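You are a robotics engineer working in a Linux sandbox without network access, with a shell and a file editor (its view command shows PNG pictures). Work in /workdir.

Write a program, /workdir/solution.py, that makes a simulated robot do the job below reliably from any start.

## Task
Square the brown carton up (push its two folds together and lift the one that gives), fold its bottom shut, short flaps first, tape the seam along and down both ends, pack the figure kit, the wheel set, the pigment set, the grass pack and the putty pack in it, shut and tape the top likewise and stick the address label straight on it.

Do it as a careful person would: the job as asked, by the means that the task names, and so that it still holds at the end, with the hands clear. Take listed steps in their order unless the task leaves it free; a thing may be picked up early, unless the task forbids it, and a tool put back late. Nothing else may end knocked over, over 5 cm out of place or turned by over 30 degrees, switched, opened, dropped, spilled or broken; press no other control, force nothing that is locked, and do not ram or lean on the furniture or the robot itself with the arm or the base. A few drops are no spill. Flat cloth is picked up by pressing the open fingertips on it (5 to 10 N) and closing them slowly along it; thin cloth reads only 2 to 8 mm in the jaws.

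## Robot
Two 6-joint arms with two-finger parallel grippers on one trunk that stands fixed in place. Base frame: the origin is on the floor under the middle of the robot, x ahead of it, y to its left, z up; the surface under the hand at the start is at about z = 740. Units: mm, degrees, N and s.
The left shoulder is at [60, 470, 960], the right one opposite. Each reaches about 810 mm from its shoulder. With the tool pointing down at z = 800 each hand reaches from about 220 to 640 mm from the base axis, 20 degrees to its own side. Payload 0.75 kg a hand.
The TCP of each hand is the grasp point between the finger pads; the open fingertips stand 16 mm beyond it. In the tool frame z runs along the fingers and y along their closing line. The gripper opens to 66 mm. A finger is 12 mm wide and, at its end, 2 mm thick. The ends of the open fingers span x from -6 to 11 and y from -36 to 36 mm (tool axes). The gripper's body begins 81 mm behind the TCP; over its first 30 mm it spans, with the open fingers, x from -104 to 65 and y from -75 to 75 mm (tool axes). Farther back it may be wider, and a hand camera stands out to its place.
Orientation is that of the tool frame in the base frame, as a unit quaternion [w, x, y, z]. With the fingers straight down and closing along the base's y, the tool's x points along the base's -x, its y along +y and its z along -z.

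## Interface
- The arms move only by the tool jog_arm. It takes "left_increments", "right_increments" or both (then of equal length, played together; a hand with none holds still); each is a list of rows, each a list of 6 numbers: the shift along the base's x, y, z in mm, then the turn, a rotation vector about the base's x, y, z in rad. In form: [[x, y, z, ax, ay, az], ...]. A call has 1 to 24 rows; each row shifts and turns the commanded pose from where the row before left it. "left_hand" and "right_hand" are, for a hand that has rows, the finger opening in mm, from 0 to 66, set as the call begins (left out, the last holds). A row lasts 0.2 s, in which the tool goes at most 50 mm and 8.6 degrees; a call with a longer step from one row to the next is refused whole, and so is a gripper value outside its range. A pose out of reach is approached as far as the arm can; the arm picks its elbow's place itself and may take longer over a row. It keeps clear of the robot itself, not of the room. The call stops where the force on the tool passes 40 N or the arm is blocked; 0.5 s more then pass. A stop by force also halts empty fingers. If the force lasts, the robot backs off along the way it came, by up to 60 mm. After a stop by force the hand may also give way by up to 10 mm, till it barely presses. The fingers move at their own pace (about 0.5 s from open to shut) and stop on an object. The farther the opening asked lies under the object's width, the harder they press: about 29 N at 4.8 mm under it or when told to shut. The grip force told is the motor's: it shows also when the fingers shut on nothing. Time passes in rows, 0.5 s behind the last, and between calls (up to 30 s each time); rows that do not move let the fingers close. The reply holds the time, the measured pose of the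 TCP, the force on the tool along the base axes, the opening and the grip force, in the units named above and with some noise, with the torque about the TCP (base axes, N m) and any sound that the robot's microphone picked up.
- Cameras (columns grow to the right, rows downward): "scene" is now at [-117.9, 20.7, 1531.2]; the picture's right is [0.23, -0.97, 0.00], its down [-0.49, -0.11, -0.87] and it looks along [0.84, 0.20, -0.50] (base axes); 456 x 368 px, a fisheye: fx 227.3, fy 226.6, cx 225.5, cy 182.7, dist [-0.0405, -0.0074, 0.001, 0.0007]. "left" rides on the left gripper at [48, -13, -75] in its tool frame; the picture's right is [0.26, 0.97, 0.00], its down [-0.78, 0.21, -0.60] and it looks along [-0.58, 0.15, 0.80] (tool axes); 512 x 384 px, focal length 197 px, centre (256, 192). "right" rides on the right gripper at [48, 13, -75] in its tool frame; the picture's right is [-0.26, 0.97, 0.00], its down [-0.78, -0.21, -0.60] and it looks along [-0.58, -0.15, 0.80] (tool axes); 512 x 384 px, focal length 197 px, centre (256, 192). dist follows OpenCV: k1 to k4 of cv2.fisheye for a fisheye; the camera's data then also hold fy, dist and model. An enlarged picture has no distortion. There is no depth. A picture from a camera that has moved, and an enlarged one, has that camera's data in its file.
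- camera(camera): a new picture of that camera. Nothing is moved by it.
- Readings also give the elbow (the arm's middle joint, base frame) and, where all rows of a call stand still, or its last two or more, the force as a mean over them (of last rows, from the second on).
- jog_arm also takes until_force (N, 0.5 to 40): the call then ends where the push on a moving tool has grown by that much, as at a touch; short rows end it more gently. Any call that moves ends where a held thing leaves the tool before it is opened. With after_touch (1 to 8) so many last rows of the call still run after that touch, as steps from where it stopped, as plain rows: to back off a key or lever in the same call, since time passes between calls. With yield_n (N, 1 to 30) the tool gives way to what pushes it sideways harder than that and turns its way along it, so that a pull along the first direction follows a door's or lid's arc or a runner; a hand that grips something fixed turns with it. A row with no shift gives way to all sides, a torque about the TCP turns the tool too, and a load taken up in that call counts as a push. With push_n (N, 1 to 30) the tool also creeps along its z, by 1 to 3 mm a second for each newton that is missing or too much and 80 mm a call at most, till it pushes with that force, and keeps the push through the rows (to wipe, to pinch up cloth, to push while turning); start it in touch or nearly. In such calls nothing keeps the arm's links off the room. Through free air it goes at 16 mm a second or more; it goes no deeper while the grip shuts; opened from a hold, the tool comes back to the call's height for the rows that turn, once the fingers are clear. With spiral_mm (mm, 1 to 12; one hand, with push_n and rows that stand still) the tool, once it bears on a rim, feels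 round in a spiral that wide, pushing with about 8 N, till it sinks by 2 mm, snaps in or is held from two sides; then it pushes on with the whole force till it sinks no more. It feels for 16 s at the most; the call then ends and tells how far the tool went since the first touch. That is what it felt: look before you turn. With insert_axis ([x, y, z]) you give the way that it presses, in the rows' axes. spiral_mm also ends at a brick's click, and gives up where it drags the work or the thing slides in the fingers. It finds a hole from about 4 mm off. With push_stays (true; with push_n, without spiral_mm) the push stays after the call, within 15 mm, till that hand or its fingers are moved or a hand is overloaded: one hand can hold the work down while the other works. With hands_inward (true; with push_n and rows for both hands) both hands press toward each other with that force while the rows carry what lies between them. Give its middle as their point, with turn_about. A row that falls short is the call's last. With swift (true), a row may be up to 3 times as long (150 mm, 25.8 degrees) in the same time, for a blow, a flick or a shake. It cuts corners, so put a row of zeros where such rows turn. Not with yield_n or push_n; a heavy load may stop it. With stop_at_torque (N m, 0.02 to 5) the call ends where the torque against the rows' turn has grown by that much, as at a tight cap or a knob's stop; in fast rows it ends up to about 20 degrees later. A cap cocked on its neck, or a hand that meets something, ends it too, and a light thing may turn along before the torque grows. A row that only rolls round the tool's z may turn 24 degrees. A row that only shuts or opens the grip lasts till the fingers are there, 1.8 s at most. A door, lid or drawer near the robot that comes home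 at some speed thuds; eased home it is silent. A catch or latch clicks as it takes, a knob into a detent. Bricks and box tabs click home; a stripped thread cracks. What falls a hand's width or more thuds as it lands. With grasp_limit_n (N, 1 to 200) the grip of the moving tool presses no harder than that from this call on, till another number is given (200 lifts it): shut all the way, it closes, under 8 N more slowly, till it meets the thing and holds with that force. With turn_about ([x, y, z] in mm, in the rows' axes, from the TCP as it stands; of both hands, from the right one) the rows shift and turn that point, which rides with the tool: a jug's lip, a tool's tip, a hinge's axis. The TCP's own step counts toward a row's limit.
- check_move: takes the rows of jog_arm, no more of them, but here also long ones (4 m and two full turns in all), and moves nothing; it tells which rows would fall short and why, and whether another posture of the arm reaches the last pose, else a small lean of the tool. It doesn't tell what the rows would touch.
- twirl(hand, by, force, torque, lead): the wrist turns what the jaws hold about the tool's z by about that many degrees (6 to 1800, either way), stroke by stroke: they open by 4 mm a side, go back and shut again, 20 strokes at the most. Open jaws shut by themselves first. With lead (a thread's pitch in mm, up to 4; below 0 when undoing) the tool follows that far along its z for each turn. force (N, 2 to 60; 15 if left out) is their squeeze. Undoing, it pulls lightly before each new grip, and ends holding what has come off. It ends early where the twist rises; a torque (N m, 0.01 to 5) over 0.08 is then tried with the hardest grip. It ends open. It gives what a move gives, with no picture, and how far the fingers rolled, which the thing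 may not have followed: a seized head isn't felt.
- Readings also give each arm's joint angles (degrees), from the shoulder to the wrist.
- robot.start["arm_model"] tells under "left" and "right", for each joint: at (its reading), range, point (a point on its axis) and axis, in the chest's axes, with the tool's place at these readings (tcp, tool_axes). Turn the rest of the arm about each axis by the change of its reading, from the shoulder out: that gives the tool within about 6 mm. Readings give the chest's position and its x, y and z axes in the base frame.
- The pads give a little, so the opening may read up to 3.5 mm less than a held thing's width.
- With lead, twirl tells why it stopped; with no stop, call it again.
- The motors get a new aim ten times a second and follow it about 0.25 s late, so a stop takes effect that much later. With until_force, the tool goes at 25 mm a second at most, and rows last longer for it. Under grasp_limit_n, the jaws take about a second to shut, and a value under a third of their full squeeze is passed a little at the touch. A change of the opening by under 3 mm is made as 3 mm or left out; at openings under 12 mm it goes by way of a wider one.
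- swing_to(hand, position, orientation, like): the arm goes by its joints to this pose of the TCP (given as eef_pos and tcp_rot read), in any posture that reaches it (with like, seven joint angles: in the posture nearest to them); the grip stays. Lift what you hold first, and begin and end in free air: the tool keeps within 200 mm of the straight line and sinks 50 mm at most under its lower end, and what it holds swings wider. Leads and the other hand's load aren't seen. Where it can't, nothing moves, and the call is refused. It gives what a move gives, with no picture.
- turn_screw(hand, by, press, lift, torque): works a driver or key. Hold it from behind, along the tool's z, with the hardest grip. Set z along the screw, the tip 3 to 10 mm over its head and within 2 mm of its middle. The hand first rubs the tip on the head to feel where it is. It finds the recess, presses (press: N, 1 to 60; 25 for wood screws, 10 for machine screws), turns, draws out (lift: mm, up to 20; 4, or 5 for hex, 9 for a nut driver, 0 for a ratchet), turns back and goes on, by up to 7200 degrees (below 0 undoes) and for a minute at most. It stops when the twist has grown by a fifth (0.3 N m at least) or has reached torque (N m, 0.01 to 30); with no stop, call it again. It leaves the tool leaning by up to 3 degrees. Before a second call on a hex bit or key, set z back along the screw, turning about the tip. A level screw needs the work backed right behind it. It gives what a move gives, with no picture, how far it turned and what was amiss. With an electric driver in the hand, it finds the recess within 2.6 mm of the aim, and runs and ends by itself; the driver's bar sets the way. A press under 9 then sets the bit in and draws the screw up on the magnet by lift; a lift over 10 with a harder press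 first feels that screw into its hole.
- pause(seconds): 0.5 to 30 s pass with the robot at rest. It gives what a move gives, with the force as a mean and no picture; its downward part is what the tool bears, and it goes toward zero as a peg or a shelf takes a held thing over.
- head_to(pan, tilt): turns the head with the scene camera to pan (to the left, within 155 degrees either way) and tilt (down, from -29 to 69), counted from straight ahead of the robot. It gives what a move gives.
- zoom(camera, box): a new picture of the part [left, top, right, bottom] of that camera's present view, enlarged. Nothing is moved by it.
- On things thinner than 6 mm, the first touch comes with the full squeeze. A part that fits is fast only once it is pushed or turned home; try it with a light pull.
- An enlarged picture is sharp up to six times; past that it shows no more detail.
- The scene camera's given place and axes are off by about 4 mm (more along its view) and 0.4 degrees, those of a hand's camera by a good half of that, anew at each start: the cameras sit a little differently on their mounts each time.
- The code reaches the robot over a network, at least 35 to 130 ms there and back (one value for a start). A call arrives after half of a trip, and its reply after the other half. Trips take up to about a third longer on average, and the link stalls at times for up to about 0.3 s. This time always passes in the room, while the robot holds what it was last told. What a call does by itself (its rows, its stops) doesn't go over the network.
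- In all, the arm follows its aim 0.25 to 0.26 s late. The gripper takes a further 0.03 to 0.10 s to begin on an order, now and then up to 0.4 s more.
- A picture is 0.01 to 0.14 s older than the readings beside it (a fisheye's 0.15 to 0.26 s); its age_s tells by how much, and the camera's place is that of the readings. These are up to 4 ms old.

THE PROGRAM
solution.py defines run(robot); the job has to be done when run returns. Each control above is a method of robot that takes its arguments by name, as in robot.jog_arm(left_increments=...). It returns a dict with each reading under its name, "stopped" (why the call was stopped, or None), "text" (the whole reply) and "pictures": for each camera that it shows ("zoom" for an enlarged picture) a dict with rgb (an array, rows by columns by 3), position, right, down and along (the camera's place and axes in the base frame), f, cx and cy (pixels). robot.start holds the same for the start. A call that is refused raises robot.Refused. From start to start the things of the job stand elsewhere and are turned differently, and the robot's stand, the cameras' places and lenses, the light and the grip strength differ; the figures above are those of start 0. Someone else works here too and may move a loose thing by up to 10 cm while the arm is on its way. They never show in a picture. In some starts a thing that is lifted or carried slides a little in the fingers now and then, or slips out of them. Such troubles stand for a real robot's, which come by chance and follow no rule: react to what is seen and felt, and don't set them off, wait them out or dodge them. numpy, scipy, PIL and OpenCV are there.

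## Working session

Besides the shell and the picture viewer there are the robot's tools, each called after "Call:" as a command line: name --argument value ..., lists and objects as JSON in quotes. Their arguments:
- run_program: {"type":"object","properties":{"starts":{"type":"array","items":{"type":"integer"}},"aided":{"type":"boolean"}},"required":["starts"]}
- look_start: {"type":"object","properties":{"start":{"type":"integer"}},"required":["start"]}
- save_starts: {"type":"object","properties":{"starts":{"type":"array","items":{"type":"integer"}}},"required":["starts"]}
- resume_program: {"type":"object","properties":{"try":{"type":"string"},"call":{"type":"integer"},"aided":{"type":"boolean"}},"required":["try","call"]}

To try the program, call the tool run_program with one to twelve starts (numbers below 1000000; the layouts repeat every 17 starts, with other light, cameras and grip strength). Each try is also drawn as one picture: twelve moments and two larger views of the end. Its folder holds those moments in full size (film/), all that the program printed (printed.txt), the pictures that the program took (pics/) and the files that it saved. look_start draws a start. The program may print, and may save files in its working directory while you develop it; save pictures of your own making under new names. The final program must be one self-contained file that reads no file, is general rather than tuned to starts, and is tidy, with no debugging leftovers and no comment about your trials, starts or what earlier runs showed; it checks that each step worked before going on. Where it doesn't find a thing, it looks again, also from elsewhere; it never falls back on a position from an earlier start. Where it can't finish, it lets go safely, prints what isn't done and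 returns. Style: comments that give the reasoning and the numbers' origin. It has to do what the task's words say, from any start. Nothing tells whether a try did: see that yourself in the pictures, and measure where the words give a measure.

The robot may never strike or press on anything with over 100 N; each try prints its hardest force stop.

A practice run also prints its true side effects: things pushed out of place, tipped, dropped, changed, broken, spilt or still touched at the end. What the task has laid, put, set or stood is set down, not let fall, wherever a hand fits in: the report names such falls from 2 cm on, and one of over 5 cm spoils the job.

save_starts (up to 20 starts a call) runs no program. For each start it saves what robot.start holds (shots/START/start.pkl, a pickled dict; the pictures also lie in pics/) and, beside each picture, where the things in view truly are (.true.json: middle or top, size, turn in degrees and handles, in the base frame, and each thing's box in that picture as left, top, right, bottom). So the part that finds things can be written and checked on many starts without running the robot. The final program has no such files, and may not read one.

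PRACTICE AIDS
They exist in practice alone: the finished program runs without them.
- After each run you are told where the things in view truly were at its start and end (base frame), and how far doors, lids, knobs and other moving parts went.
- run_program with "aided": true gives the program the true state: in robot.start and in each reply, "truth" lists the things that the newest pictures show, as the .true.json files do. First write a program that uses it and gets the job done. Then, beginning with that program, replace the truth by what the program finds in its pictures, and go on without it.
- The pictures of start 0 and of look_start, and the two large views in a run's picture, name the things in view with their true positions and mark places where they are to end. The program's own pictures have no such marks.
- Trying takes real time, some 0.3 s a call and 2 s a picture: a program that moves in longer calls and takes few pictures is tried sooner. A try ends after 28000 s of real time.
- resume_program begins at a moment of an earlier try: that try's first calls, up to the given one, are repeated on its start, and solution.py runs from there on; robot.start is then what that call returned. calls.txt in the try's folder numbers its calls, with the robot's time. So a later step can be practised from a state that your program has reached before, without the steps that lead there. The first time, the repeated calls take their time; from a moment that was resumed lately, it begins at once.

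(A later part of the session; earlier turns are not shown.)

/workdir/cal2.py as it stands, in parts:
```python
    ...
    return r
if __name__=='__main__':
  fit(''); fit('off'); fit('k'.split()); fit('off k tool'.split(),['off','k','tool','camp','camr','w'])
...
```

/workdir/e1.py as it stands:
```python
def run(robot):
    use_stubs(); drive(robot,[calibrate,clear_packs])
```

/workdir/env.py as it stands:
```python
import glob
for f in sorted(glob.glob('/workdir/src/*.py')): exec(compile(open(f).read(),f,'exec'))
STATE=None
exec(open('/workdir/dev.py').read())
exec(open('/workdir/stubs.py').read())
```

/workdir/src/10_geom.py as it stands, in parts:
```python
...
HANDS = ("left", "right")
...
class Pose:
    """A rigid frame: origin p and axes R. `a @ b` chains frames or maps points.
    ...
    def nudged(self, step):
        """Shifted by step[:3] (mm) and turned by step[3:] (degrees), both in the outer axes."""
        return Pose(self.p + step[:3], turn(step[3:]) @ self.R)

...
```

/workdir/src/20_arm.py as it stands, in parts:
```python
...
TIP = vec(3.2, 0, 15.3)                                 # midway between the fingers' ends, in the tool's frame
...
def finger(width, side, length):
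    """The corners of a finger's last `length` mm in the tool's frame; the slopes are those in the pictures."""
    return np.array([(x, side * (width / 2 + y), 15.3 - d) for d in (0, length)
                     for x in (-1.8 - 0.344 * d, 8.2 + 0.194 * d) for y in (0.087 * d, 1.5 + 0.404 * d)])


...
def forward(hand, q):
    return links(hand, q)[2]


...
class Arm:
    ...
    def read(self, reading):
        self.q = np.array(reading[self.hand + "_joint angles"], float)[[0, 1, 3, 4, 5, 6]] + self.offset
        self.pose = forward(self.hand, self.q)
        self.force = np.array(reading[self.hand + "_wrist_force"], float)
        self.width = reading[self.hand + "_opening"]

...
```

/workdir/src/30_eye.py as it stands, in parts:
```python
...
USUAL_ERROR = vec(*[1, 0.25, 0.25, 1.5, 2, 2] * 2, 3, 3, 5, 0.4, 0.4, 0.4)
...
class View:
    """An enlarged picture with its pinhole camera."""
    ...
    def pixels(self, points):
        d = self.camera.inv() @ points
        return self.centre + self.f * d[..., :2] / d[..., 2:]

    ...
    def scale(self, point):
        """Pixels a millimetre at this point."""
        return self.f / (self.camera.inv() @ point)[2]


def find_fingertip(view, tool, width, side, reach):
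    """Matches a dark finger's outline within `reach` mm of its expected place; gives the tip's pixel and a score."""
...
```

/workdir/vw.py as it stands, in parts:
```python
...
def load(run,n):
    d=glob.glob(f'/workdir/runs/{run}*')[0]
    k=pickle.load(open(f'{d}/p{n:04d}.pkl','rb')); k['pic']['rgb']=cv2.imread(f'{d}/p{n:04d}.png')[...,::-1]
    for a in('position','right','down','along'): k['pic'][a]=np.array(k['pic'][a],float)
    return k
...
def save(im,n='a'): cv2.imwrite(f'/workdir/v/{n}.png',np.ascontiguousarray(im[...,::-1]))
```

```bash
cd /workdir && cat > calx.py <<'E'
exec(open('/workdir/vw.py').read())
import sys
def shots_of(run):
    d=glob.glob(f'/workdir/runs/{run}*')[0]; o=[]
    for f in sorted(glob.glob(d+'/p*.pkl')):
        n=int(f[-8:-4]); k=load(run,n)
        if 'calibrate' in k.get('tag',[]) or '<listcomp>' in k.get('tag',[]) and n<40:
            h=HANDS[len(o)%2]; o.append((h,k['arms'][h][2],k['arms'][h][3],k['pic']))
    return o
def fit(shots,verbose=True):
    def model(errors, hand, q, picture):
        return View(picture, Pose().nudged(errors[12:])), forward(hand, q + errors[:12].reshape(2, 6)[HANDS.index(hand)])
    def misses(errors):
        rest = [errors / USUAL_ERROR / 2]
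        for (hand, q, width, picture), side, pixel,sc in tips:
            view, tool = model(errors, hand, q, picture)
            rest.append((view.pixels(tool @ finger(width, side, 0))[:4].mean(0) - pixel) / view.scale(tool.p))
        return np.concatenate(rest)
    errors=np.zeros(18)
    for reach in (28,8,4):
        tips=[]
        for shot in shots:
            hand,q,width,picture=shot
            for side in (1,-1):
                pixel,score=find_fingertip(*model(errors,hand,q,picture),width,side,reach)
                if score>0.4: tips.append((shot,side,pixel,score))
        errors=least_squares(misses,errors,loss='soft_l1').x
    m=misses(errors)[18:].reshape(-1,2)
    if verbose:
        for h in HANDS:
            print(h,' '.join(f"{[id(s) for s in shots].index(id(t[0]))//2}{'+-'[t[1]<0]}({e[0]:.1f},{e[1]:.1f})" for t,e in zip(tips,m) if t[0][0]==h))
    print(len(tips),np.abs(m).mean().round(2),errors)
    return errors,model
if __name__=='__main__':
    for run in sys.argv[1:]:
        shots=shots_of(run); errors,model=fit(shots)
    ims=[]
    for h,q,w,pic in shots:
        v,tool=model(errors,h,q,pic); im=cv2.resize(np.ascontiguousarray(pic['rgb']),None,fx=2,fy=2,interpolation=cv2.INTER_CUBIC)
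        for s in(1,-1): cv2.polylines(im,[cv2.convexHull(np.round((v.pixels(tool@finger(w,s,30))*2+.5)*16).astype(np.int32))],True,(0,255,0),1,cv2.LINE_AA,4)
        c=(v.pixels(tool@TIP)*2).astype(int); ims.append(cv2.getRectSubPix(im,(440,440),tuple(map(float,c))))
    save(np.vstack([np.hstack(ims[i:i+4]) for i in range(0,16,4)]))
E
python3 calx.py 067_start4 067_start3
```

```text
left 0+(0.6,0.7) 0-(-1.0,0.2) 1+(-1.2,-0.6) 1-(-2.1,0.1) 2+(2.0,-0.1) 2-(0.2,0.3) 3+(0.2,-2.0) 3-(0.1,-0.9) 4+(0.6,0.3) 4-(-0.2,1.0) 5-(4.0,-4.3) 6+(1.8,-0.4) 6-(1.1,-0.2) 7+(-1.4,0.9) 7-(-0.6,2.4)
right 0+(-0.2,0.3) 0-(-0.7,-0.4) 1+(0.8,0.4) 1-(0.2,-0.0) 2+(-0.1,0.3) 2-(-0.6,-0.2) 3+(0.2,-0.1) 3-(0.3,-1.6) 4+(0.0,1.0) 4-(0.1,0.1) 5+(-0.7,-0.4) 5-(-0.5,-1.1) 6+(-0.2,-0.4) 6-(-0.5,-0.6) 7+(-0.5,3.1) 7-(1.8,1.1)
31 0.81 [-1.1  0.1  0.1  3.5  0.6 -3.2  0.5  0.5  0.2 -1.6 -0.3  4.   1.9 -2.8  2.3 -0.5 -0.3 -0.3]
left 0+(-0.9,0.1) 0-(-1.4,1.5) 1+(-0.6,-0.1) 1-(-0.5,0.3) 2+(0.2,0.3) 2-(-1.0,0.8) 3+(0.6,-3.7) 3-(1.4,-1.3) 4+(0.5,0.1) 4-(0.6,0.4) 5+(1.5,-1.8) 5-(2.1,-1.8) 6+(0.2,0.3) 6-(-0.0,-0.1) 7+(-4.0,2.6)
right 0+(0.4,0.1) 0-(-0.8,-0.6) 1+(0.3,0.6) 1-(-0.1,-0.1) 2+(0.4,-0.1) 3+(0.1,-0.0) 4+(0.4,0.4) 5+(-1.0,0.4) 5-(-0.6,-0.6) 6-(0.2,-1.0) 7+(-0.4,1.6) 7-(0.3,-0.3)
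27 0.77 [-1.7  0.5 -0.3  2.7  1.6 -0.7  0.9  0.2  0.1 -1.4 -0.9 -1.1 -1.  -1.   5.8  0.   0.4 -0.5]
```

View /workdir/v/a.png

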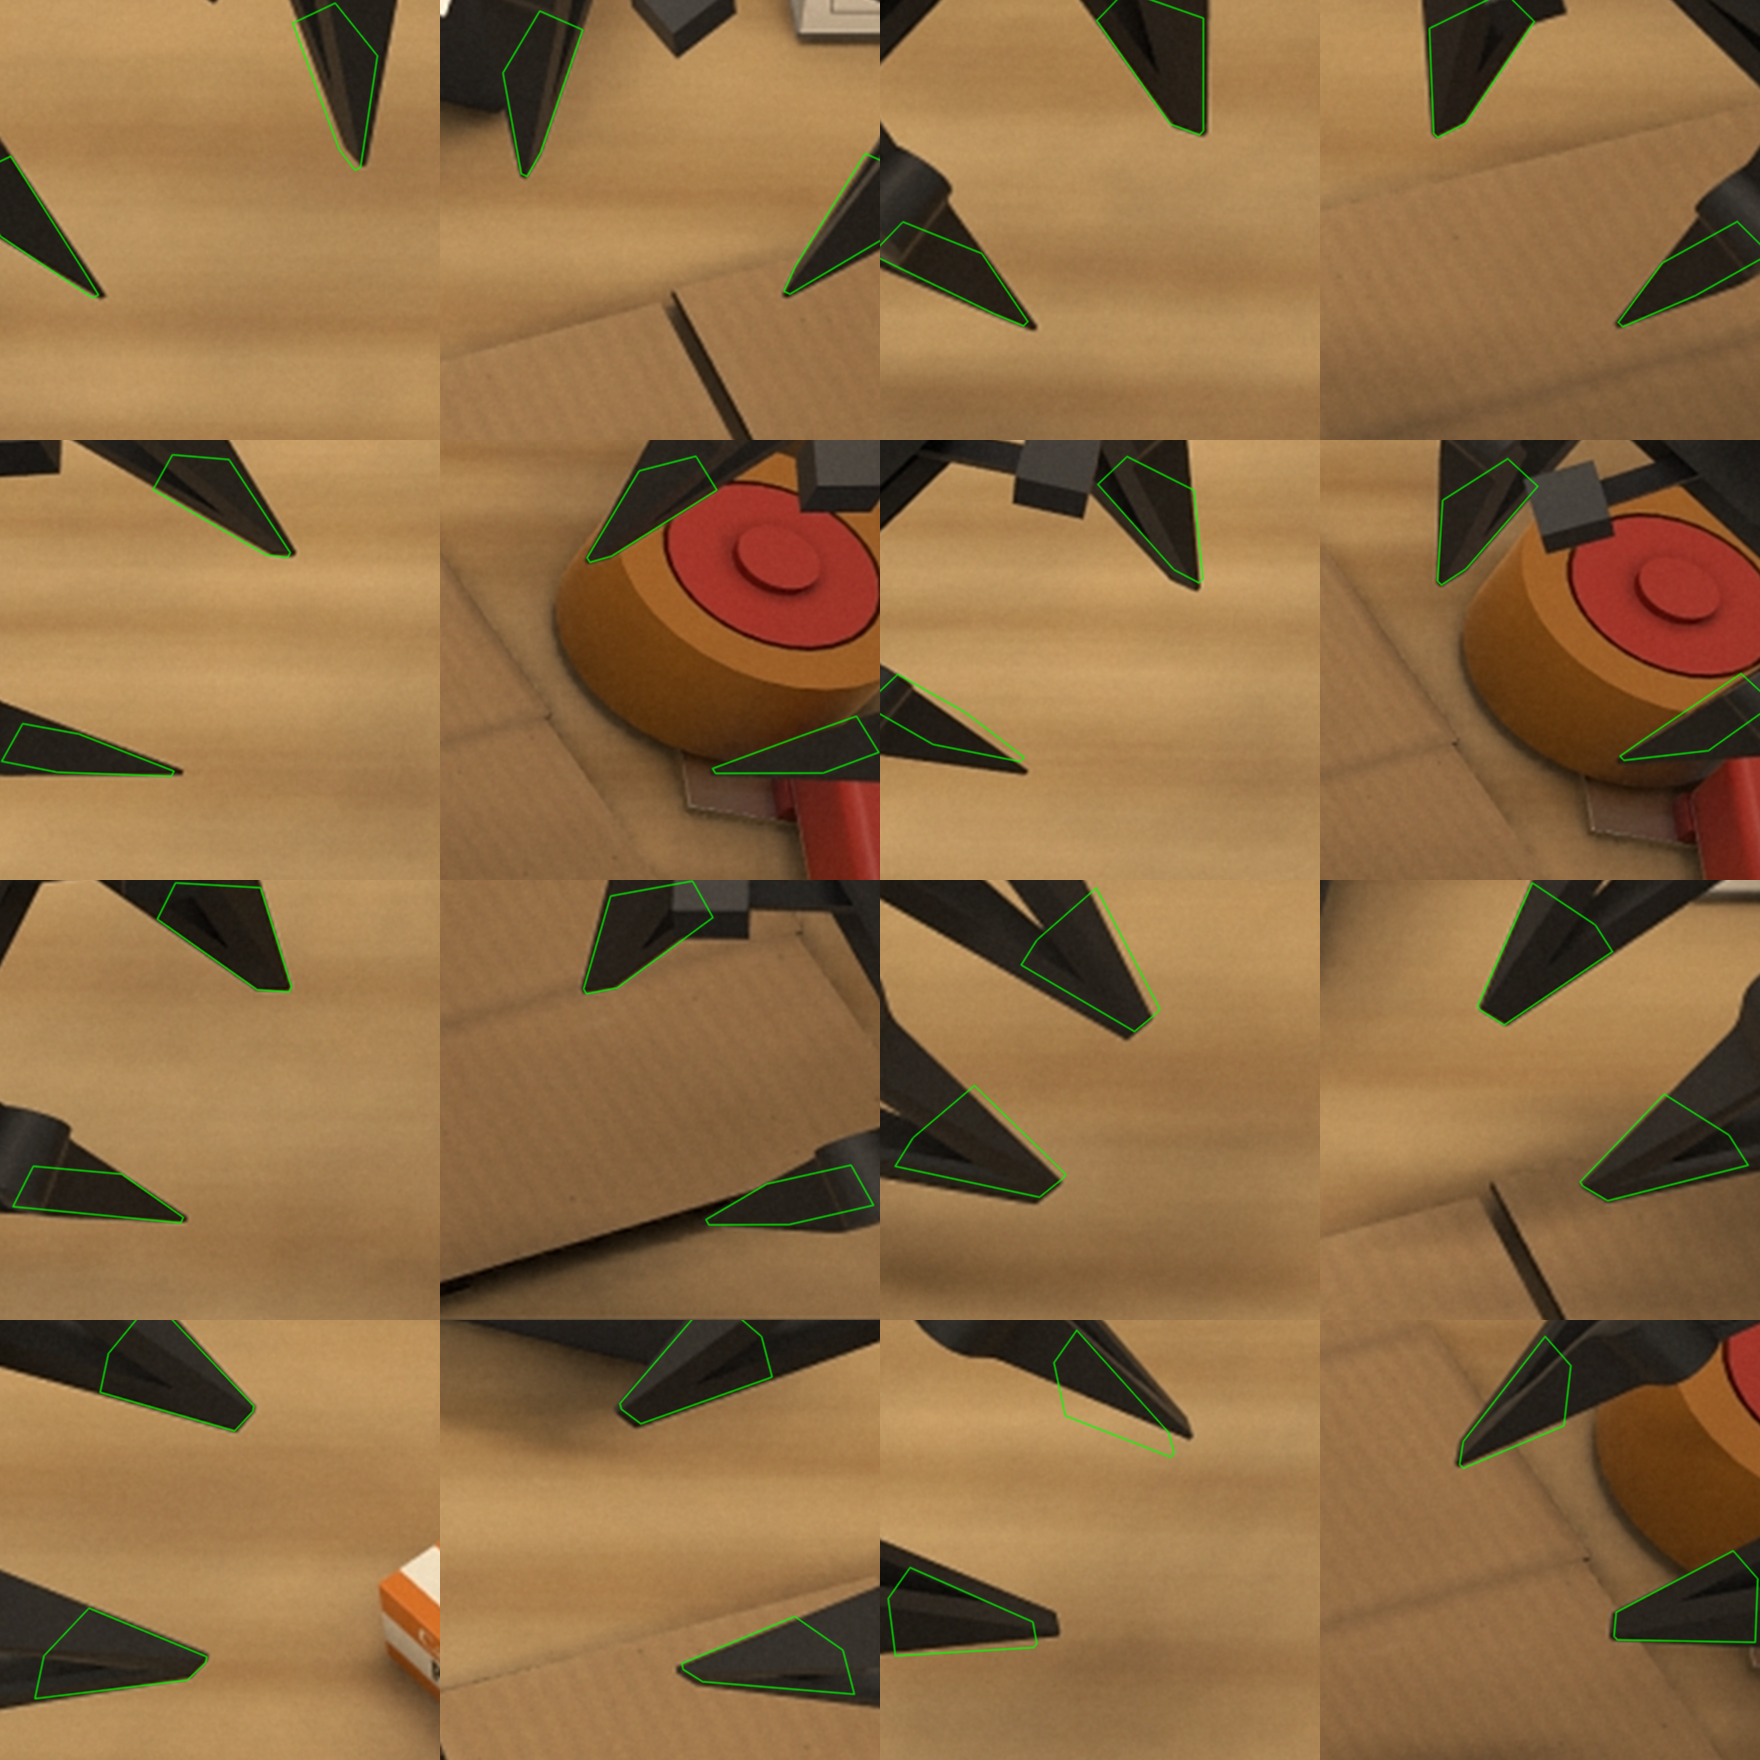

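```bash
cd /workdir && for r in 031 032 035 036 037; do echo "=== $r"; awk '/^STATE=/{f=1;next} f' runs/${r}_start0/solution.py | cut -c1-220 | tail -22; grep -E "Q |tips" runs/${r}_start0/log.txt | cut -c1-200 | sed -E 's/[bflr][Bt]=[-0-9.]+ ?//g' | head -30; done 2>/dev/null
```

```text
=== 031
def at(pt,R,local): return Pose(A(*pt)-R@A(*local),R)
def run(robot):
    b=begin(robot); L,R=b.arm['left'],b.arm['right']; DEV.verbose=False
    RR=axes(-Z,y=Y)
    LP=A(7.5,0,16); RP=A(2.5,-33,16)
    l=lambda y,z,a=22: at((365,y,z),rx(-a)@rz(90)@RR,LP); r=lambda y,z,a=18: at((365,y,z),rx(a)@RR,RP)
    def st(tag): quick(b,tag); P('   tips',L.pose@LP,R.pose@RP,L.force,R.force)
    dhead(b,-10,58)
    b.swing(left=l(58,900),right=r(-340,900),grip={'left':0})
    b.move(left=l(58,760),right=r(-340,760),free=True)
    b.move(left=l(58,740.5),right=r(-340,737),speed=4); st('touch')
    zl,zr=(L.pose@LP)[2],(R.pose@RP)[2]+9.5
    b.move(left=l(58,zl+8),right=r(-340,zr+8),speed=4)
    b.move(left=l(57,zl+.5),right=r(-339,zr),speed=4); st('ready'); ck(b,'a')
    b.move(left=l(30,zl+.5),right=r(-312,zr),speed=4); st('sq')
    b.move(left=l(24,zl+.5),right=r(-306,zr),speed=4); st('sq')
    b.move(left=l(24,zl+.5),right=r(-303,zr+36),speed=2); st('lift')
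    b.call('pause',seconds=3); st('pause')
    look(b,A(365,-140,790),150);look(b,A(365,40,760),40); ck(b,'b')
6 Q touch [365.0, -65.0, 742.0] -90.0 0 bw=178.0 lw=2.0
6    tips [366.6  58.9 741.4] [ 364.9 -340.9  741.2] [-2.4  3.2  6.8] [-5.7 -4.8 26.6]
9 Q ready [365.0, -65.0, 742.0] -90.0 0 bw=178.0 lw=2.0
9    tips [366.2  58.2 741.5] [ 364.2 -339.3  750.1] [-6.8  7.5  5.8] [-1.   0.1  4.1]
11 Q sq [372.0, -67.0, 742.0] -91.0 0 bw=178.0 lw=2.0
11    tips [372.9  40.5 741.3] [ 367.8 -325.6  749.4] [-10.9  21.2  12. ] [-10.1 -13.2   6.4]
13 Q sq [376.0, -68.0, 742.0] -91.0 0 bw=178.0 lw=2.0
13    tips [378.   40.1 741.2] [ 369.6 -326.   748.7] [-11.8  25.   12.1] [-10.9 -16.2  10.3]
15 Q lift [377.0, -68.0, 742.0] -91.0 0 bw=165.2 lw=14.8 
15    tips [379.1  39.8 741.2] [ 370.6 -322.7  781.8] [-9.2 19.4 10.7] [  0.6 -10.8  -7.7]
17 Q pause [378.0, -69.0, 742.0] -91.0 0 bw=164.9 lw=15.1 
17    tips [379.6  39.6 741.2] [ 371.6 -322.8  783. ] [-8.4 18.8 10.7] [  0.4 -12.2  -6.6]
=== 032
def at(pt,R,local): return Pose(A(*pt)-R@A(*local),R)
def run(robot):
    b=begin(robot); L,R=b.arm['left'],b.arm['right']; DEV.verbose=False
    RR=axes(-Z,y=Y)
    LP=A(7.5,0,16); RP=A(2.5,-33,16)
    l=lambda y,z,a=22: at((365,y,z),rx(-a)@rz(90)@RR,LP); r=lambda y,z,a=18: at((372,y,z),rx(a)@RR,RP)
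    def st(tag): quick(b,tag); P('   tips',L.pose@LP,R.pose@RP,L.force,R.force)
    zl=741.9
    def corner(t,pre=0,rad=0,by=-177):
        d=unit(A(220+150*cosd(t),-150*sind(t)))
        return r(by-(150-rad)*cosd(t)+pre*d[0],745+(150-rad)*sind(t)+pre*d[1]*.3)
    b.move(left=[l(28,zl),l(30,zl)],right=[corner(22,14),corner(30,12)],speed=4); st('30')
    b.move(left=[l(30,zl)],right=[corner(t,10) for t in (37,45)],speed=6); st('45')
    b.move(left=[l(30,zl)],right=[corner(t,8) for t in (52,60)],speed=6); st('60')
    b.move(left=[l(30,zl)],right=[corner(t,6,3) for t in (65,70)],speed=6); st('70')
    look(b,A(365,-100,820),170); ck(b,'a')
    b.move(left=[l(45,zl+2),l(70,zl+40),l(120,zl+100)],speed=10); st('left')
    b.move(right=[corner(t,4,4) for t in (80,90)],speed=6); st('90')
    look(b,A(365,-100,820),170); ck(b,'b')
    b.move(right=[corner(t,0,4) for t in (80,70)]+[corner(60,0,-20)],speed=6); st('rel')
    b.call('pause',seconds=5); st('pause')
    look(b,A(365,-100,820),170)
21 Q 30 [379.0, -69.0, 742.0] -90.0 0 bw=151.0 lw=29.0 
21    tips [379.3  39.5 741.5] [ 377.8 -310.5  815.9] [10.2 -2.9 -0.7] [-0.9 -9.2 -6.1]
23 Q 45 [379.0, -69.0, 743.0] -90.0 0 bw=135.0 lw=45.0 
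23    tips [379.   39.9 741.5] [ 378.4 -286.7  849.4] [ 8.9 -2.7 -1.1] [-2.6 -9.1 -2.3]
25 Q 60 [380.0, -70.0, 743.0] -90.0 1 bw=117.9 lw=62.1 rw=62.1
25    tips [378.7  40.3 741.5] [ 379.6 -254.5  875.3] [ 6.5 -1.4  0.4] [-4.9 -7.2  2.5]
27 Q 70 [380.0, -70.0, 743.0] -90.0 1 bw=107.2 lw=72.8 rw=72.8
27    tips [378.5  40.4 741.4] [ 379.8 -228.4  887.3] [ 6.8 -1.1 -0.3] [-7.9 -9.   7. ]
30 Q left [374.0, 0.0, 756.0] -91.0 7 bw=161.5 lw=18.5 
30    tips [365.  120.9 837.8] [ 374.7 -221.7  883.6] [ 8.9 -7.9 -4.4] [-4.2 -3.5  0.9]
32 Q 90 [374.0, 0.0, 756.0] -91.0 7 bw=161.5 lw=18.5 
32    tips [364.5 121.3 837.8] [ 373.3 -173.8  890.5] [ 8.1 -6.  -4.8] [-8.  -7.3 -1.6]
35 Q rel [374.0, 0.0, 756.0] -91.0 7 bw=161.5 lw=18.5 
35    tips [364.2 121.6 838.3] [ 374.  -262.   889.7] [ 5.8 -6.6 -4.9] [ 9.7  6.5 -2.9]
37 Q pause [374.0, 0.0, 756.0] -91.0 7 bw=161.5 lw=18.5 
37    tips [363.8 122.  838.7] [ 372.9 -262.6  889.6] [ 5.3 -4.6 -3.6] [ 8.8  4.4 -2. ]
=== 035
def run(robot):
    b=begin(robot); L,R=b.arm['left'],b.arm['right']; DEV.verbose=False
    LP=A(7.5,0,16); RP=A(2.5,-33,16)
    def st(tag): quick(b,tag); P('   tips',R.pose@RP,R.force)
    def corner(t,fy,fz,r=150,by=-254): return at((379,by-r*cosd(t),744+r*sind(t)),rx(18)@RR,RP,(0,fy,-fz))
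    b.move(right=[corner(90,0,15),corner(90,0,0),corner(90,0,0,180)],speed=3); st('off')
    b.call('pause',seconds=10); st('pause')
45 Q off [376.0, -71.0, 742.0] -88.0 0 bw=140.3 lw=39.7 rw=39.7
45    tips [ 380.2 -253.3  920.6] [ 0.4  1.1 -7.1]
47 Q pause [376.0, -71.0, 742.0] -88.0 0 bw=140.3 lw=39.7 rw=39.7
47    tips [ 381.1 -252.8  923.6] [ 2.8  1.5 -4.1]
=== 036
def run(robot):
    b=begin(robot); L,R=b.arm['left'],b.arm['right']; DEV.verbose=False
    LP=A(7.5,0,16); RP=A(2.5,-33,16)
    def st(tag): quick(b,tag); P('   tips',R.pose@RP,R.force)
    def corner(t,fy,fz,r=150,by=-257): return at((379,by-r*cosd(t),744+r*sind(t)),rx(18)@RR,RP,(0,fy,-fz))
    b.move(right=[corner(t,0,6) for t in (125,130,135)],speed=4); st('135')
    b.move(right=[corner(t,0,5) for t in (140,145)],speed=4); st('145')
    ck(b,'a')
    b.move(right=[corner(t,0,2) for t in (140,130,120,110)],speed=6); st('110')
    b.move(right=[corner(t,0,2) for t in (100,95,88)],speed=6); st('88')
    b.move(right=[corner(88,0,0),corner(88,0,0,180)],speed=4); st('off')
    b.call('pause',seconds=10); st('pause'); ck(b,'b')
52 Q 135 [379.0, -146.0, 742.0] -89.0 0 bw=45.0 lw=135.0 rw=135.0
52    tips [ 381.8 -153.   852.2] [-9.1 -9.3 12.3]
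54 Q 145 [389.0, -131.0, 742.0] -89.0 0 bw=45.0 rw=135.0
54    tips [ 391.8 -137.9  851.7] [-13.4 -18.9  32.4]
56 Q 110 [375.0, -177.0, 747.0] -86.0 3 bw=59.3 lw=120.7 rw=120.7
56    tips [ 379.3 -206.6  881. ] [10.2  7.6 -3.5]
58 Q 88 [376.0, -222.0, 748.0] -86.0 3 bw=64.9 lw=115.1 rw=115.1
58    tips [ 379.8 -262.3  889.7] [10.1  5.5 -3.2]
60 Q off [380.0, -243.0, 769.0] -86.0 14 bw=68.7 lw=111.3 rw=111.3
60    tips [ 381.5 -264.2  920.9] [ 0.8  0.4 -6.6]
62 Q pause [382.0, -257.0, 775.0] -86.0 18 bw=66.0 lw=114.0 rw=114.0
62    tips [ 382.9 -264.   924.2] [ 2.7  1.7 -4.4]
=== 037
def run(robot):
    b=begin(robot); L,R=b.arm['left'],b.arm['right']; DEV.verbose=False
    LP=A(7.5,0,16); RP=A(2.5,-33,16)
    def st(tag): quick(b,tag); P('   tips',R.pose@RP,R.force)
    def corner(t,fy,fz,r=150,by=-257): return at((379,by-r*cosd(t),744+r*sind(t)),rx(18)@RR,RP,(0,fy,-fz))
    b.move(right=[corner(t,0,5) for t in (125,130,132)],speed=4); st('132')
    b.move(right=[corner(t,0,1,by=-255) for t in (130,120,110)],speed=6); st('110')
    b.move(right=[corner(t,0,1,by=-255) for t in (100,95,92)],speed=6); st('92')
    b.move(right=[corner(92,0,0,by=-255),corner(92,0,0,180)],speed=3); st('off')
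    b.call('pause',seconds=10); st('pause'); ck(b,'b')
52 Q 132 [378.0, -146.0, 742.0] -89.0 0 bw=45.7 lw=134.3 rw=134.3
52    tips [ 379.2 -154.9  854.1] [-6.8 -4.6  3.5]
54 Q 110 [378.0, -147.0, 742.0] -89.0 0 bw=67.4 lw=112.6 rw=112.6
54    tips [ 380.5 -201.6  884.2] [ 8.   8.3 -0.8]
56 Q 92 [378.0, -147.0, 742.0] -89.0 0 bw=85.8 lw=94.2 rw=94.2
56    tips [ 381.  -247.6  894.7] [8.2 5.8 2.7]
58 Q off [378.0, -147.0, 742.0] -89.0 0 bw=98.3 lw=81.7 rw=81.7
58    tips [ 381.5 -251.4  921. ] [ 0.8  0.1 -7.3]
60 Q pause [378.0, -147.0, 742.0] -89.0 0 bw=98.3 lw=81.7 rw=81.7
60    tips [ 383.  -250.8  924.3] [ 2.   1.9 -4.7]
```

```bash
cd /workdir && for r in 048 049 050 055 056 057 058; do echo "=== $r"; awk '/^STATE=/{f=1;next} f' runs/${r}_start0/solution.py | cut -c1-230 | grep -v "^def put_back" | tail -22; done 2>/dev/null | head -150
```

```text
=== 048
def run(robot):
    b=begin(robot); L,R=b.arm['left'],b.arm['right']; DEV.verbose=False
    C=Pose((338,-142,0),rz(-5)); TP=A(7.5,0,16)
    t=DEV.T['red tape gun']; G=Pose(t['centre'],rz(t['yaw'])); p=G@A(-95,-17,0); Rt=axes(-Z,y=G.R[:,1])
    RL=rz(-45)@ry(-48)@RR
    def hold(y,z,F=0): return (C@at((0,y,z),RL,TP)).pushing(-F*Z)
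    b.move(left=L.goal+A(0,20,60),right=R.goal+A(0,-50,60))
    b.swing(left=hold(-10,1000),right=Pose(p+200*Z,Rt),grip={'left':66,'right':50})
    b.move(right=Pose(p+40*Z,Rt),free=True); b.move(right=Pose(p+8*Z,Rt),speed=10); b.grip('right',0,rows=5)
    b.move(right=[Pose(p+A(20,0,120),Rt),Pose(p+A(80,0,220),Rt),Pose(p+A(100,30,320),Rt)],speed=15)
    true_gun(b)
    b.move(right=Pose(A(370,-370,1090),rx(15)@ry(26)@RR),spin=4,free=True); rel=R.pose.inv()@true_gun(b)
    def gun(y,z,lean,F=(0,0,0),side=0):
        Rg=rx(lean)@ry(side)@axes(X,x=-Z)
        return (C@Pose(A(0,y,z)-Rg@A(142,-52,0),Rg)@rel.inv()).pushing(C.R@A(*F))
    b.move(right=[gun(-190,900,20,side=-5),gun(-170,980,25,side=-15),gun(-100,1000,35,side=-10),gun(100,1000,35),gun(150,990,35),gun(150,865,35)],speed=20,spin=4,free=True); rel=R.pose.inv()@true_gun(b); show(b,'right')
    b.move(left=[hold(-10,960)],free=True); b.move(left=[hold(-10,915,6),hold(-10,911,15)],speed=6); allq(b,'held'); show(b,'left')
    look(b,A(340,-100,900),150); ck(b,'a')
    b.move(right=[gun(125,862,35),gun(125,862,35,(0,-5,0))],speed=5); true_gun(b); show(b,'right'); look(b,A(340,-50,900),80)
    b.move(right=[gun(125,905,35,(0,-5,0))],speed=5); true_gun(b); show(b,'right'); look(b,A(340,-50,900),80)
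    b.move(right=[gun(122,919,35,(0,-4,-4)),gun(113,923,35,(0,-2,-8)),gun(70,923,35,(0,-2,-8))],speed=5); true_gun(b); show(b,'right'); look(b,A(340,-50,900),80); ck(b,'b')
=== 049
def run(robot):
    b=begin(robot); L,R=b.arm['left'],b.arm['right']; DEV.verbose=False
    C=Pose((338,-142,0),rz(-5)); TP=A(7.5,0,16)
    t=DEV.T['red tape gun']; G=Pose(t['centre'],rz(t['yaw'])); p=G@A(-95,-17,0); Rt=axes(-Z,y=G.R[:,1])
    b.move(left=L.goal+A(0,20,60),right=R.goal+A(0,-50,60))
    b.swing(left=Pose((300,250,1000),RR),right=Pose(p+200*Z,Rt),grip={'left':66,'right':50})
    b.move(right=Pose(p+40*Z,Rt),free=True); b.move(right=Pose(p+8*Z,Rt),speed=10); b.grip('right',0,rows=5)
    b.move(right=[Pose(p+A(20,0,120),Rt),Pose(p+A(80,0,220),Rt),Pose(p+A(100,30,320),Rt)],speed=15)
    true_gun(b); ck(b,'h')
    b.move(right=Pose(A(370,-370,1090),rx(15)@ry(26)@RR),spin=4,free=True); rel=R.pose.inv()@true_gun(b)
    def gun(y,z,lean,F=(0,0,0),side=0):
        Rg=rx(lean)@ry(side)@axes(X,x=-Z)
        return (C@Pose(A(0,y,z)-Rg@A(142,-52,0),Rg)@rel.inv()).pushing(C.R@A(*F))
    b.move(right=[gun(-190,900,20,side=-5),gun(-170,980,25,side=-15),gun(-100,1000,35,side=-10),gun(80,990,45)],speed=20,spin=4,free=True); rel=R.pose.inv()@true_gun(b); show(b,'right')
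    look(b,A(340,-100,940),110); ck(b,'a')
    b.move(right=[gun(80,940,45,(0,0,-4)),gun(80,923,45,(0,0,-10))],speed=5); true_gun(b); show(b,'right'); look(b,A(340,-100,920),90)
    b.move(right=[gun(40,923,45,(0,-2,-10))],speed=5); true_gun(b); show(b,'right'); look(b,A(340,-100,920),90)
    b.move(right=[gun(-30,923,45,(0,-2,-10))],speed=5); true_gun(b); show(b,'right'); look(b,A(340,-100,920),90); ck(b,'b')
=== 050
def run(robot):
    b=begin(robot); L,R=b.arm['left'],b.arm['right']; DEV.verbose=False
    C=Pose((338,-142,0),rz(-5)); TP=A(2.5,0,16)
    rel=R.pose.inv()@true_gun(b)
    def gun(y,z,lean,F=(0,0,0),side=0):
        Rg=rx(lean)@ry(side)@axes(X,x=-Z)
        return (C@Pose(A(0,y,z)-Rg@A(142,-52,0),Rg)@rel.inv()).pushing(C.R@A(*F))
    RL=rz(-50)@ry(-45)@rz(180)@RR
    def hold(y,z,F=0,x=0): return (C@at((x,y,z),RL,TP)).pushing(-F*Z)
    b.move(right=[gun(160,990,35),gun(160,870,35)],speed=20,spin=4,free=True); rel=R.pose.inv()@true_gun(b)
    b.swing(left=hold(100,1050,x=-130)); b.move(left=[hold(-40,1000,x=-100),hold(-50,970)],free=True); show(b,'left')
    b.move(left=[hold(-50,950),hold(-50,915,6),hold(-50,911,15)],speed=5); allq(b,'held'); show(b,'left')
    look(b,A(340,-100,900),150); ck(b,'a')
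    b.move(right=[gun(125,862,35),gun(125,862,35,(0,-5,0))],speed=5); true_gun(b); show(b,'right'); look(b,A(340,-50,900),80)
    b.move(right=[gun(125,905,35,(0,-5,0))],speed=5); true_gun(b); show(b,'right'); look(b,A(340,-50,900),80)
    b.move(right=[gun(122,919,35,(0,-4,-4)),gun(113,923,35,(0,-2,-8)),gun(80,923,35,(0,-2,-8))],speed=5); true_gun(b); show(b,'right'); look(b,A(340,-50,900),80); ck(b,'b')
=== 055
    RP=rx(45)@rz(-90)@RR
    b.swing(left=Pose((300,300,1000),RR),right=C0@at((0,-180,980),RP,TP),grip={'left':0,'right':66})
    b.move(right=C0@at((0,-135,840),RP,TP),free=True)
    b.move(right=[C0@at((0,-114,840),RP,TP),C@at((0,-113,840),RP,TP),C@at((0,-150,860),RP,TP)],speed=8)
    if type(robot).__name__!='Fake': C=true_carton(b)
    b.swing(right=Pose(p+200*Z,Rt),grip={'right':50})
    b.move(right=Pose(p+40*Z,Rt),free=True); b.move(right=Pose(p+8*Z,Rt),speed=10); b.grip('right',0,rows=5)
    b.move(right=[Pose(p+A(20,0,120),Rt),Pose(p+A(80,0,220),Rt),Pose(p+A(100,30,320),Rt)],speed=15)
    b.move(right=Pose(A(370,-370,1090),rx(15)@ry(26)@RR),spin=4,free=True); rel=R.pose.inv()@true_gun(b)
    def gun(y,z,lean,F=(0,0,0),side=0):
        Rg=rx(lean)@ry(side)@axes(X,x=-Z)
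        return (C@Pose(A(0,y,z)-Rg@A(142,-52,0),Rg)@rel.inv()).pushing(C.R@A(*F))
    def st(size=80):
        G=true_gun(b); P('      in carton',C.inv()@(G@A(142,-52,0))); show(b,'right'); look(b,C@A(0,80,900),size)
    def hold(x,y,z,F=0,tilt=52): return (C@at((x,y,z),ry(-tilt)@rz(-90)@RR,A(2.5,0,16))).pushing(-F*Z)
    b.move(right=[gun(-190,980,25,side=-10),gun(-100,1000,35,side=-5),gun(100,990,48),gun(155,980,48),gun(155,860,35)],speed=20,spin=4,free=True); rel=R.pose.inv()@true_gun(b); ck(b,'a')
    b.swing(left=hold(-140,100,1060)); b.move(left=[hold(-100,-60,1010),hold(30,-60,975)],free=True); show(b,'left')
    b.move(left=[hold(30,-60,945),hold(14,-60,915,8),hold(12,-60,909,15)],speed=5); allq(b,'held'); show(b,'left')
    st(130); ck(b,'b')
    for y,F in ((130,0),(124,0),(124,1.5),(124,3),(124,4.5),(124,6)):
        b.move(right=[gun(y,857,35,(0,-F,0))],speed=5); st()
    ck(b,'c')
=== 056
    C=Pose((349,-39,0),rz(-5)); TP=A(2.5,0,16)
    rel=R.pose.inv()@true_gun(b)
    def gun(y,z,lean,F=(0,0,0),side=0):
        Rg=rx(lean)@ry(side)@axes(X,x=-Z)
        return (C@Pose(A(0,y,z)-Rg@A(142,-52,0),Rg)@rel.inv()).pushing(C.R@A(*F))
    def st(size=0):
        G=true_gun(b); P('      in carton',C.inv()@(G@A(142,-52,0))); show(b,'right')
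        if size: look(b,C@A(0,-90,900),size)
    RL=rx(-45)@rz(90)@RR
    def hold(y,z,F=0,x=0): return (C@at((x,y,z),RL,TP)).pushing(-F*Z)
    b.move(right=[gun(155,990,48),gun(0,1000,42)],speed=20,spin=4,free=True)
    b.swing(left=hold(200,1000),grip={'left':50}); b.move(left=[hold(90,975)],free=True)
    b.move(left=[hold(90,950),hold(90,915,8),hold(90,911,15)],speed=5); allq(b,'held'); show(b,'left')
    if type(robot).__name__!='Fake': C=true_carton(b)
    b.move(right=[gun(20,935,38)],speed=10,free=True); rel=R.pose.inv()@true_gun(b); ck(b,'a')
    b.move(right=[gun(20,919,38,(0,0,-3)),gun(20,919,38,(0,0,-12))],speed=5); st()
    b.move(right=[gun(-105,919,38,(0,-1,-12))],speed=5); st(110)
    b.move(right=[gun(-110,928,42),gun(-135,925,55),gun(-138,892,61)],speed=6,spin=3,free=True); st(); ck(b,'b')
    b.move(right=[gun(-124,892,61,(0,0,0)),gun(-124,892,61,(0,6,0))],speed=3); st(110)
    for z in (875,858,840,825):
        b.move(right=[gun(-124,z,61,(0,6,0))],speed=3); st(); 
    look(b,C@A(0,-90,900),110); allq(b); ck(b,'c')
=== 057
def run(robot):
    b=begin(robot); L,R=b.arm['left'],b.arm['right']; DEV.verbose=False
    C=Pose((349,-46,0),rz(-4)); TP=A(2.5,0,16)
    rel=R.pose.inv()@true_gun(b)
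    def gun(y,z,lean,F=(0,0,0),side=0):
        Rg=rx(lean)@ry(side)@axes(X,x=-Z)
        return (C@Pose(A(0,y,z)-Rg@A(142,-52,0),Rg)@rel.inv()).pushing(C.R@A(*F))
    def st(size=0):
        G=true_gun(b); P('      in carton',C.inv()@(G@A(142,-52,0))); show(b,'right')
        if size: look(b,C@A(0,-90,900),size)
    b.move(right=[gun(-135,892,60)],speed=6,spin=3,free=True); st()
    for F in (0,3,6,9):
        b.move(right=[gun(-124,892,60,(0,F,0))],speed=3); st()
    look(b,C@A(0,-90,900),90)
    for z in (875,858,840,825):
        b.move(right=[gun(-124,z,60,(0,8,0))],speed=3); st(); 
    look(b,C@A(0,-90,900),90); allq(b); ck(b,'a')
=== 058
def run(robot):
    b=begin(robot); L,R=b.arm['left'],b.arm['right']; DEV.verbose=False
    C=Pose((349,-46,0),rz(-4)); TP=A(2.5,0,16)
    rel=R.pose.inv()@true_gun(b)
    piv=A(-93.4,-17.5,0); rel=rel@Pose(piv)@Pose(R=rz(-6))@Pose(-piv); P(rel@A(142,-52,0))
    def gun(y,z,lean,F=(0,0,0),side=0,x=5):
        Rg=rx(lean)@ry(side)@axes(X,x=-Z)
        return (C@Pose(A(x,y,z)-Rg@A(142,-52,0),Rg)@rel.inv()).pushing(C.R@A(*F))
    def st(size=0):
        G=true_gun(b); P('      in carton',C.inv()@(G@A(142,-52,0))); show(b,'right')
        if size: look(b,C@A(0,-90,900),size)
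    b.move(right=[gun(-145,875,62)],speed=6,spin=3,free=True); st()
    for F in (3,7,11,15):
        b.move(right=[gun(-126,875,63,(0,F,0))],speed=3); st()
    look(b,C@A(0,-110,890),45)
    for z in (895,855):
        b.move(right=[gun(-126,z,63,(0,13,0))],speed=3); st(); 
    look(b,C@A(0,-110,890),45); allq(b); ck(b,'a')
```

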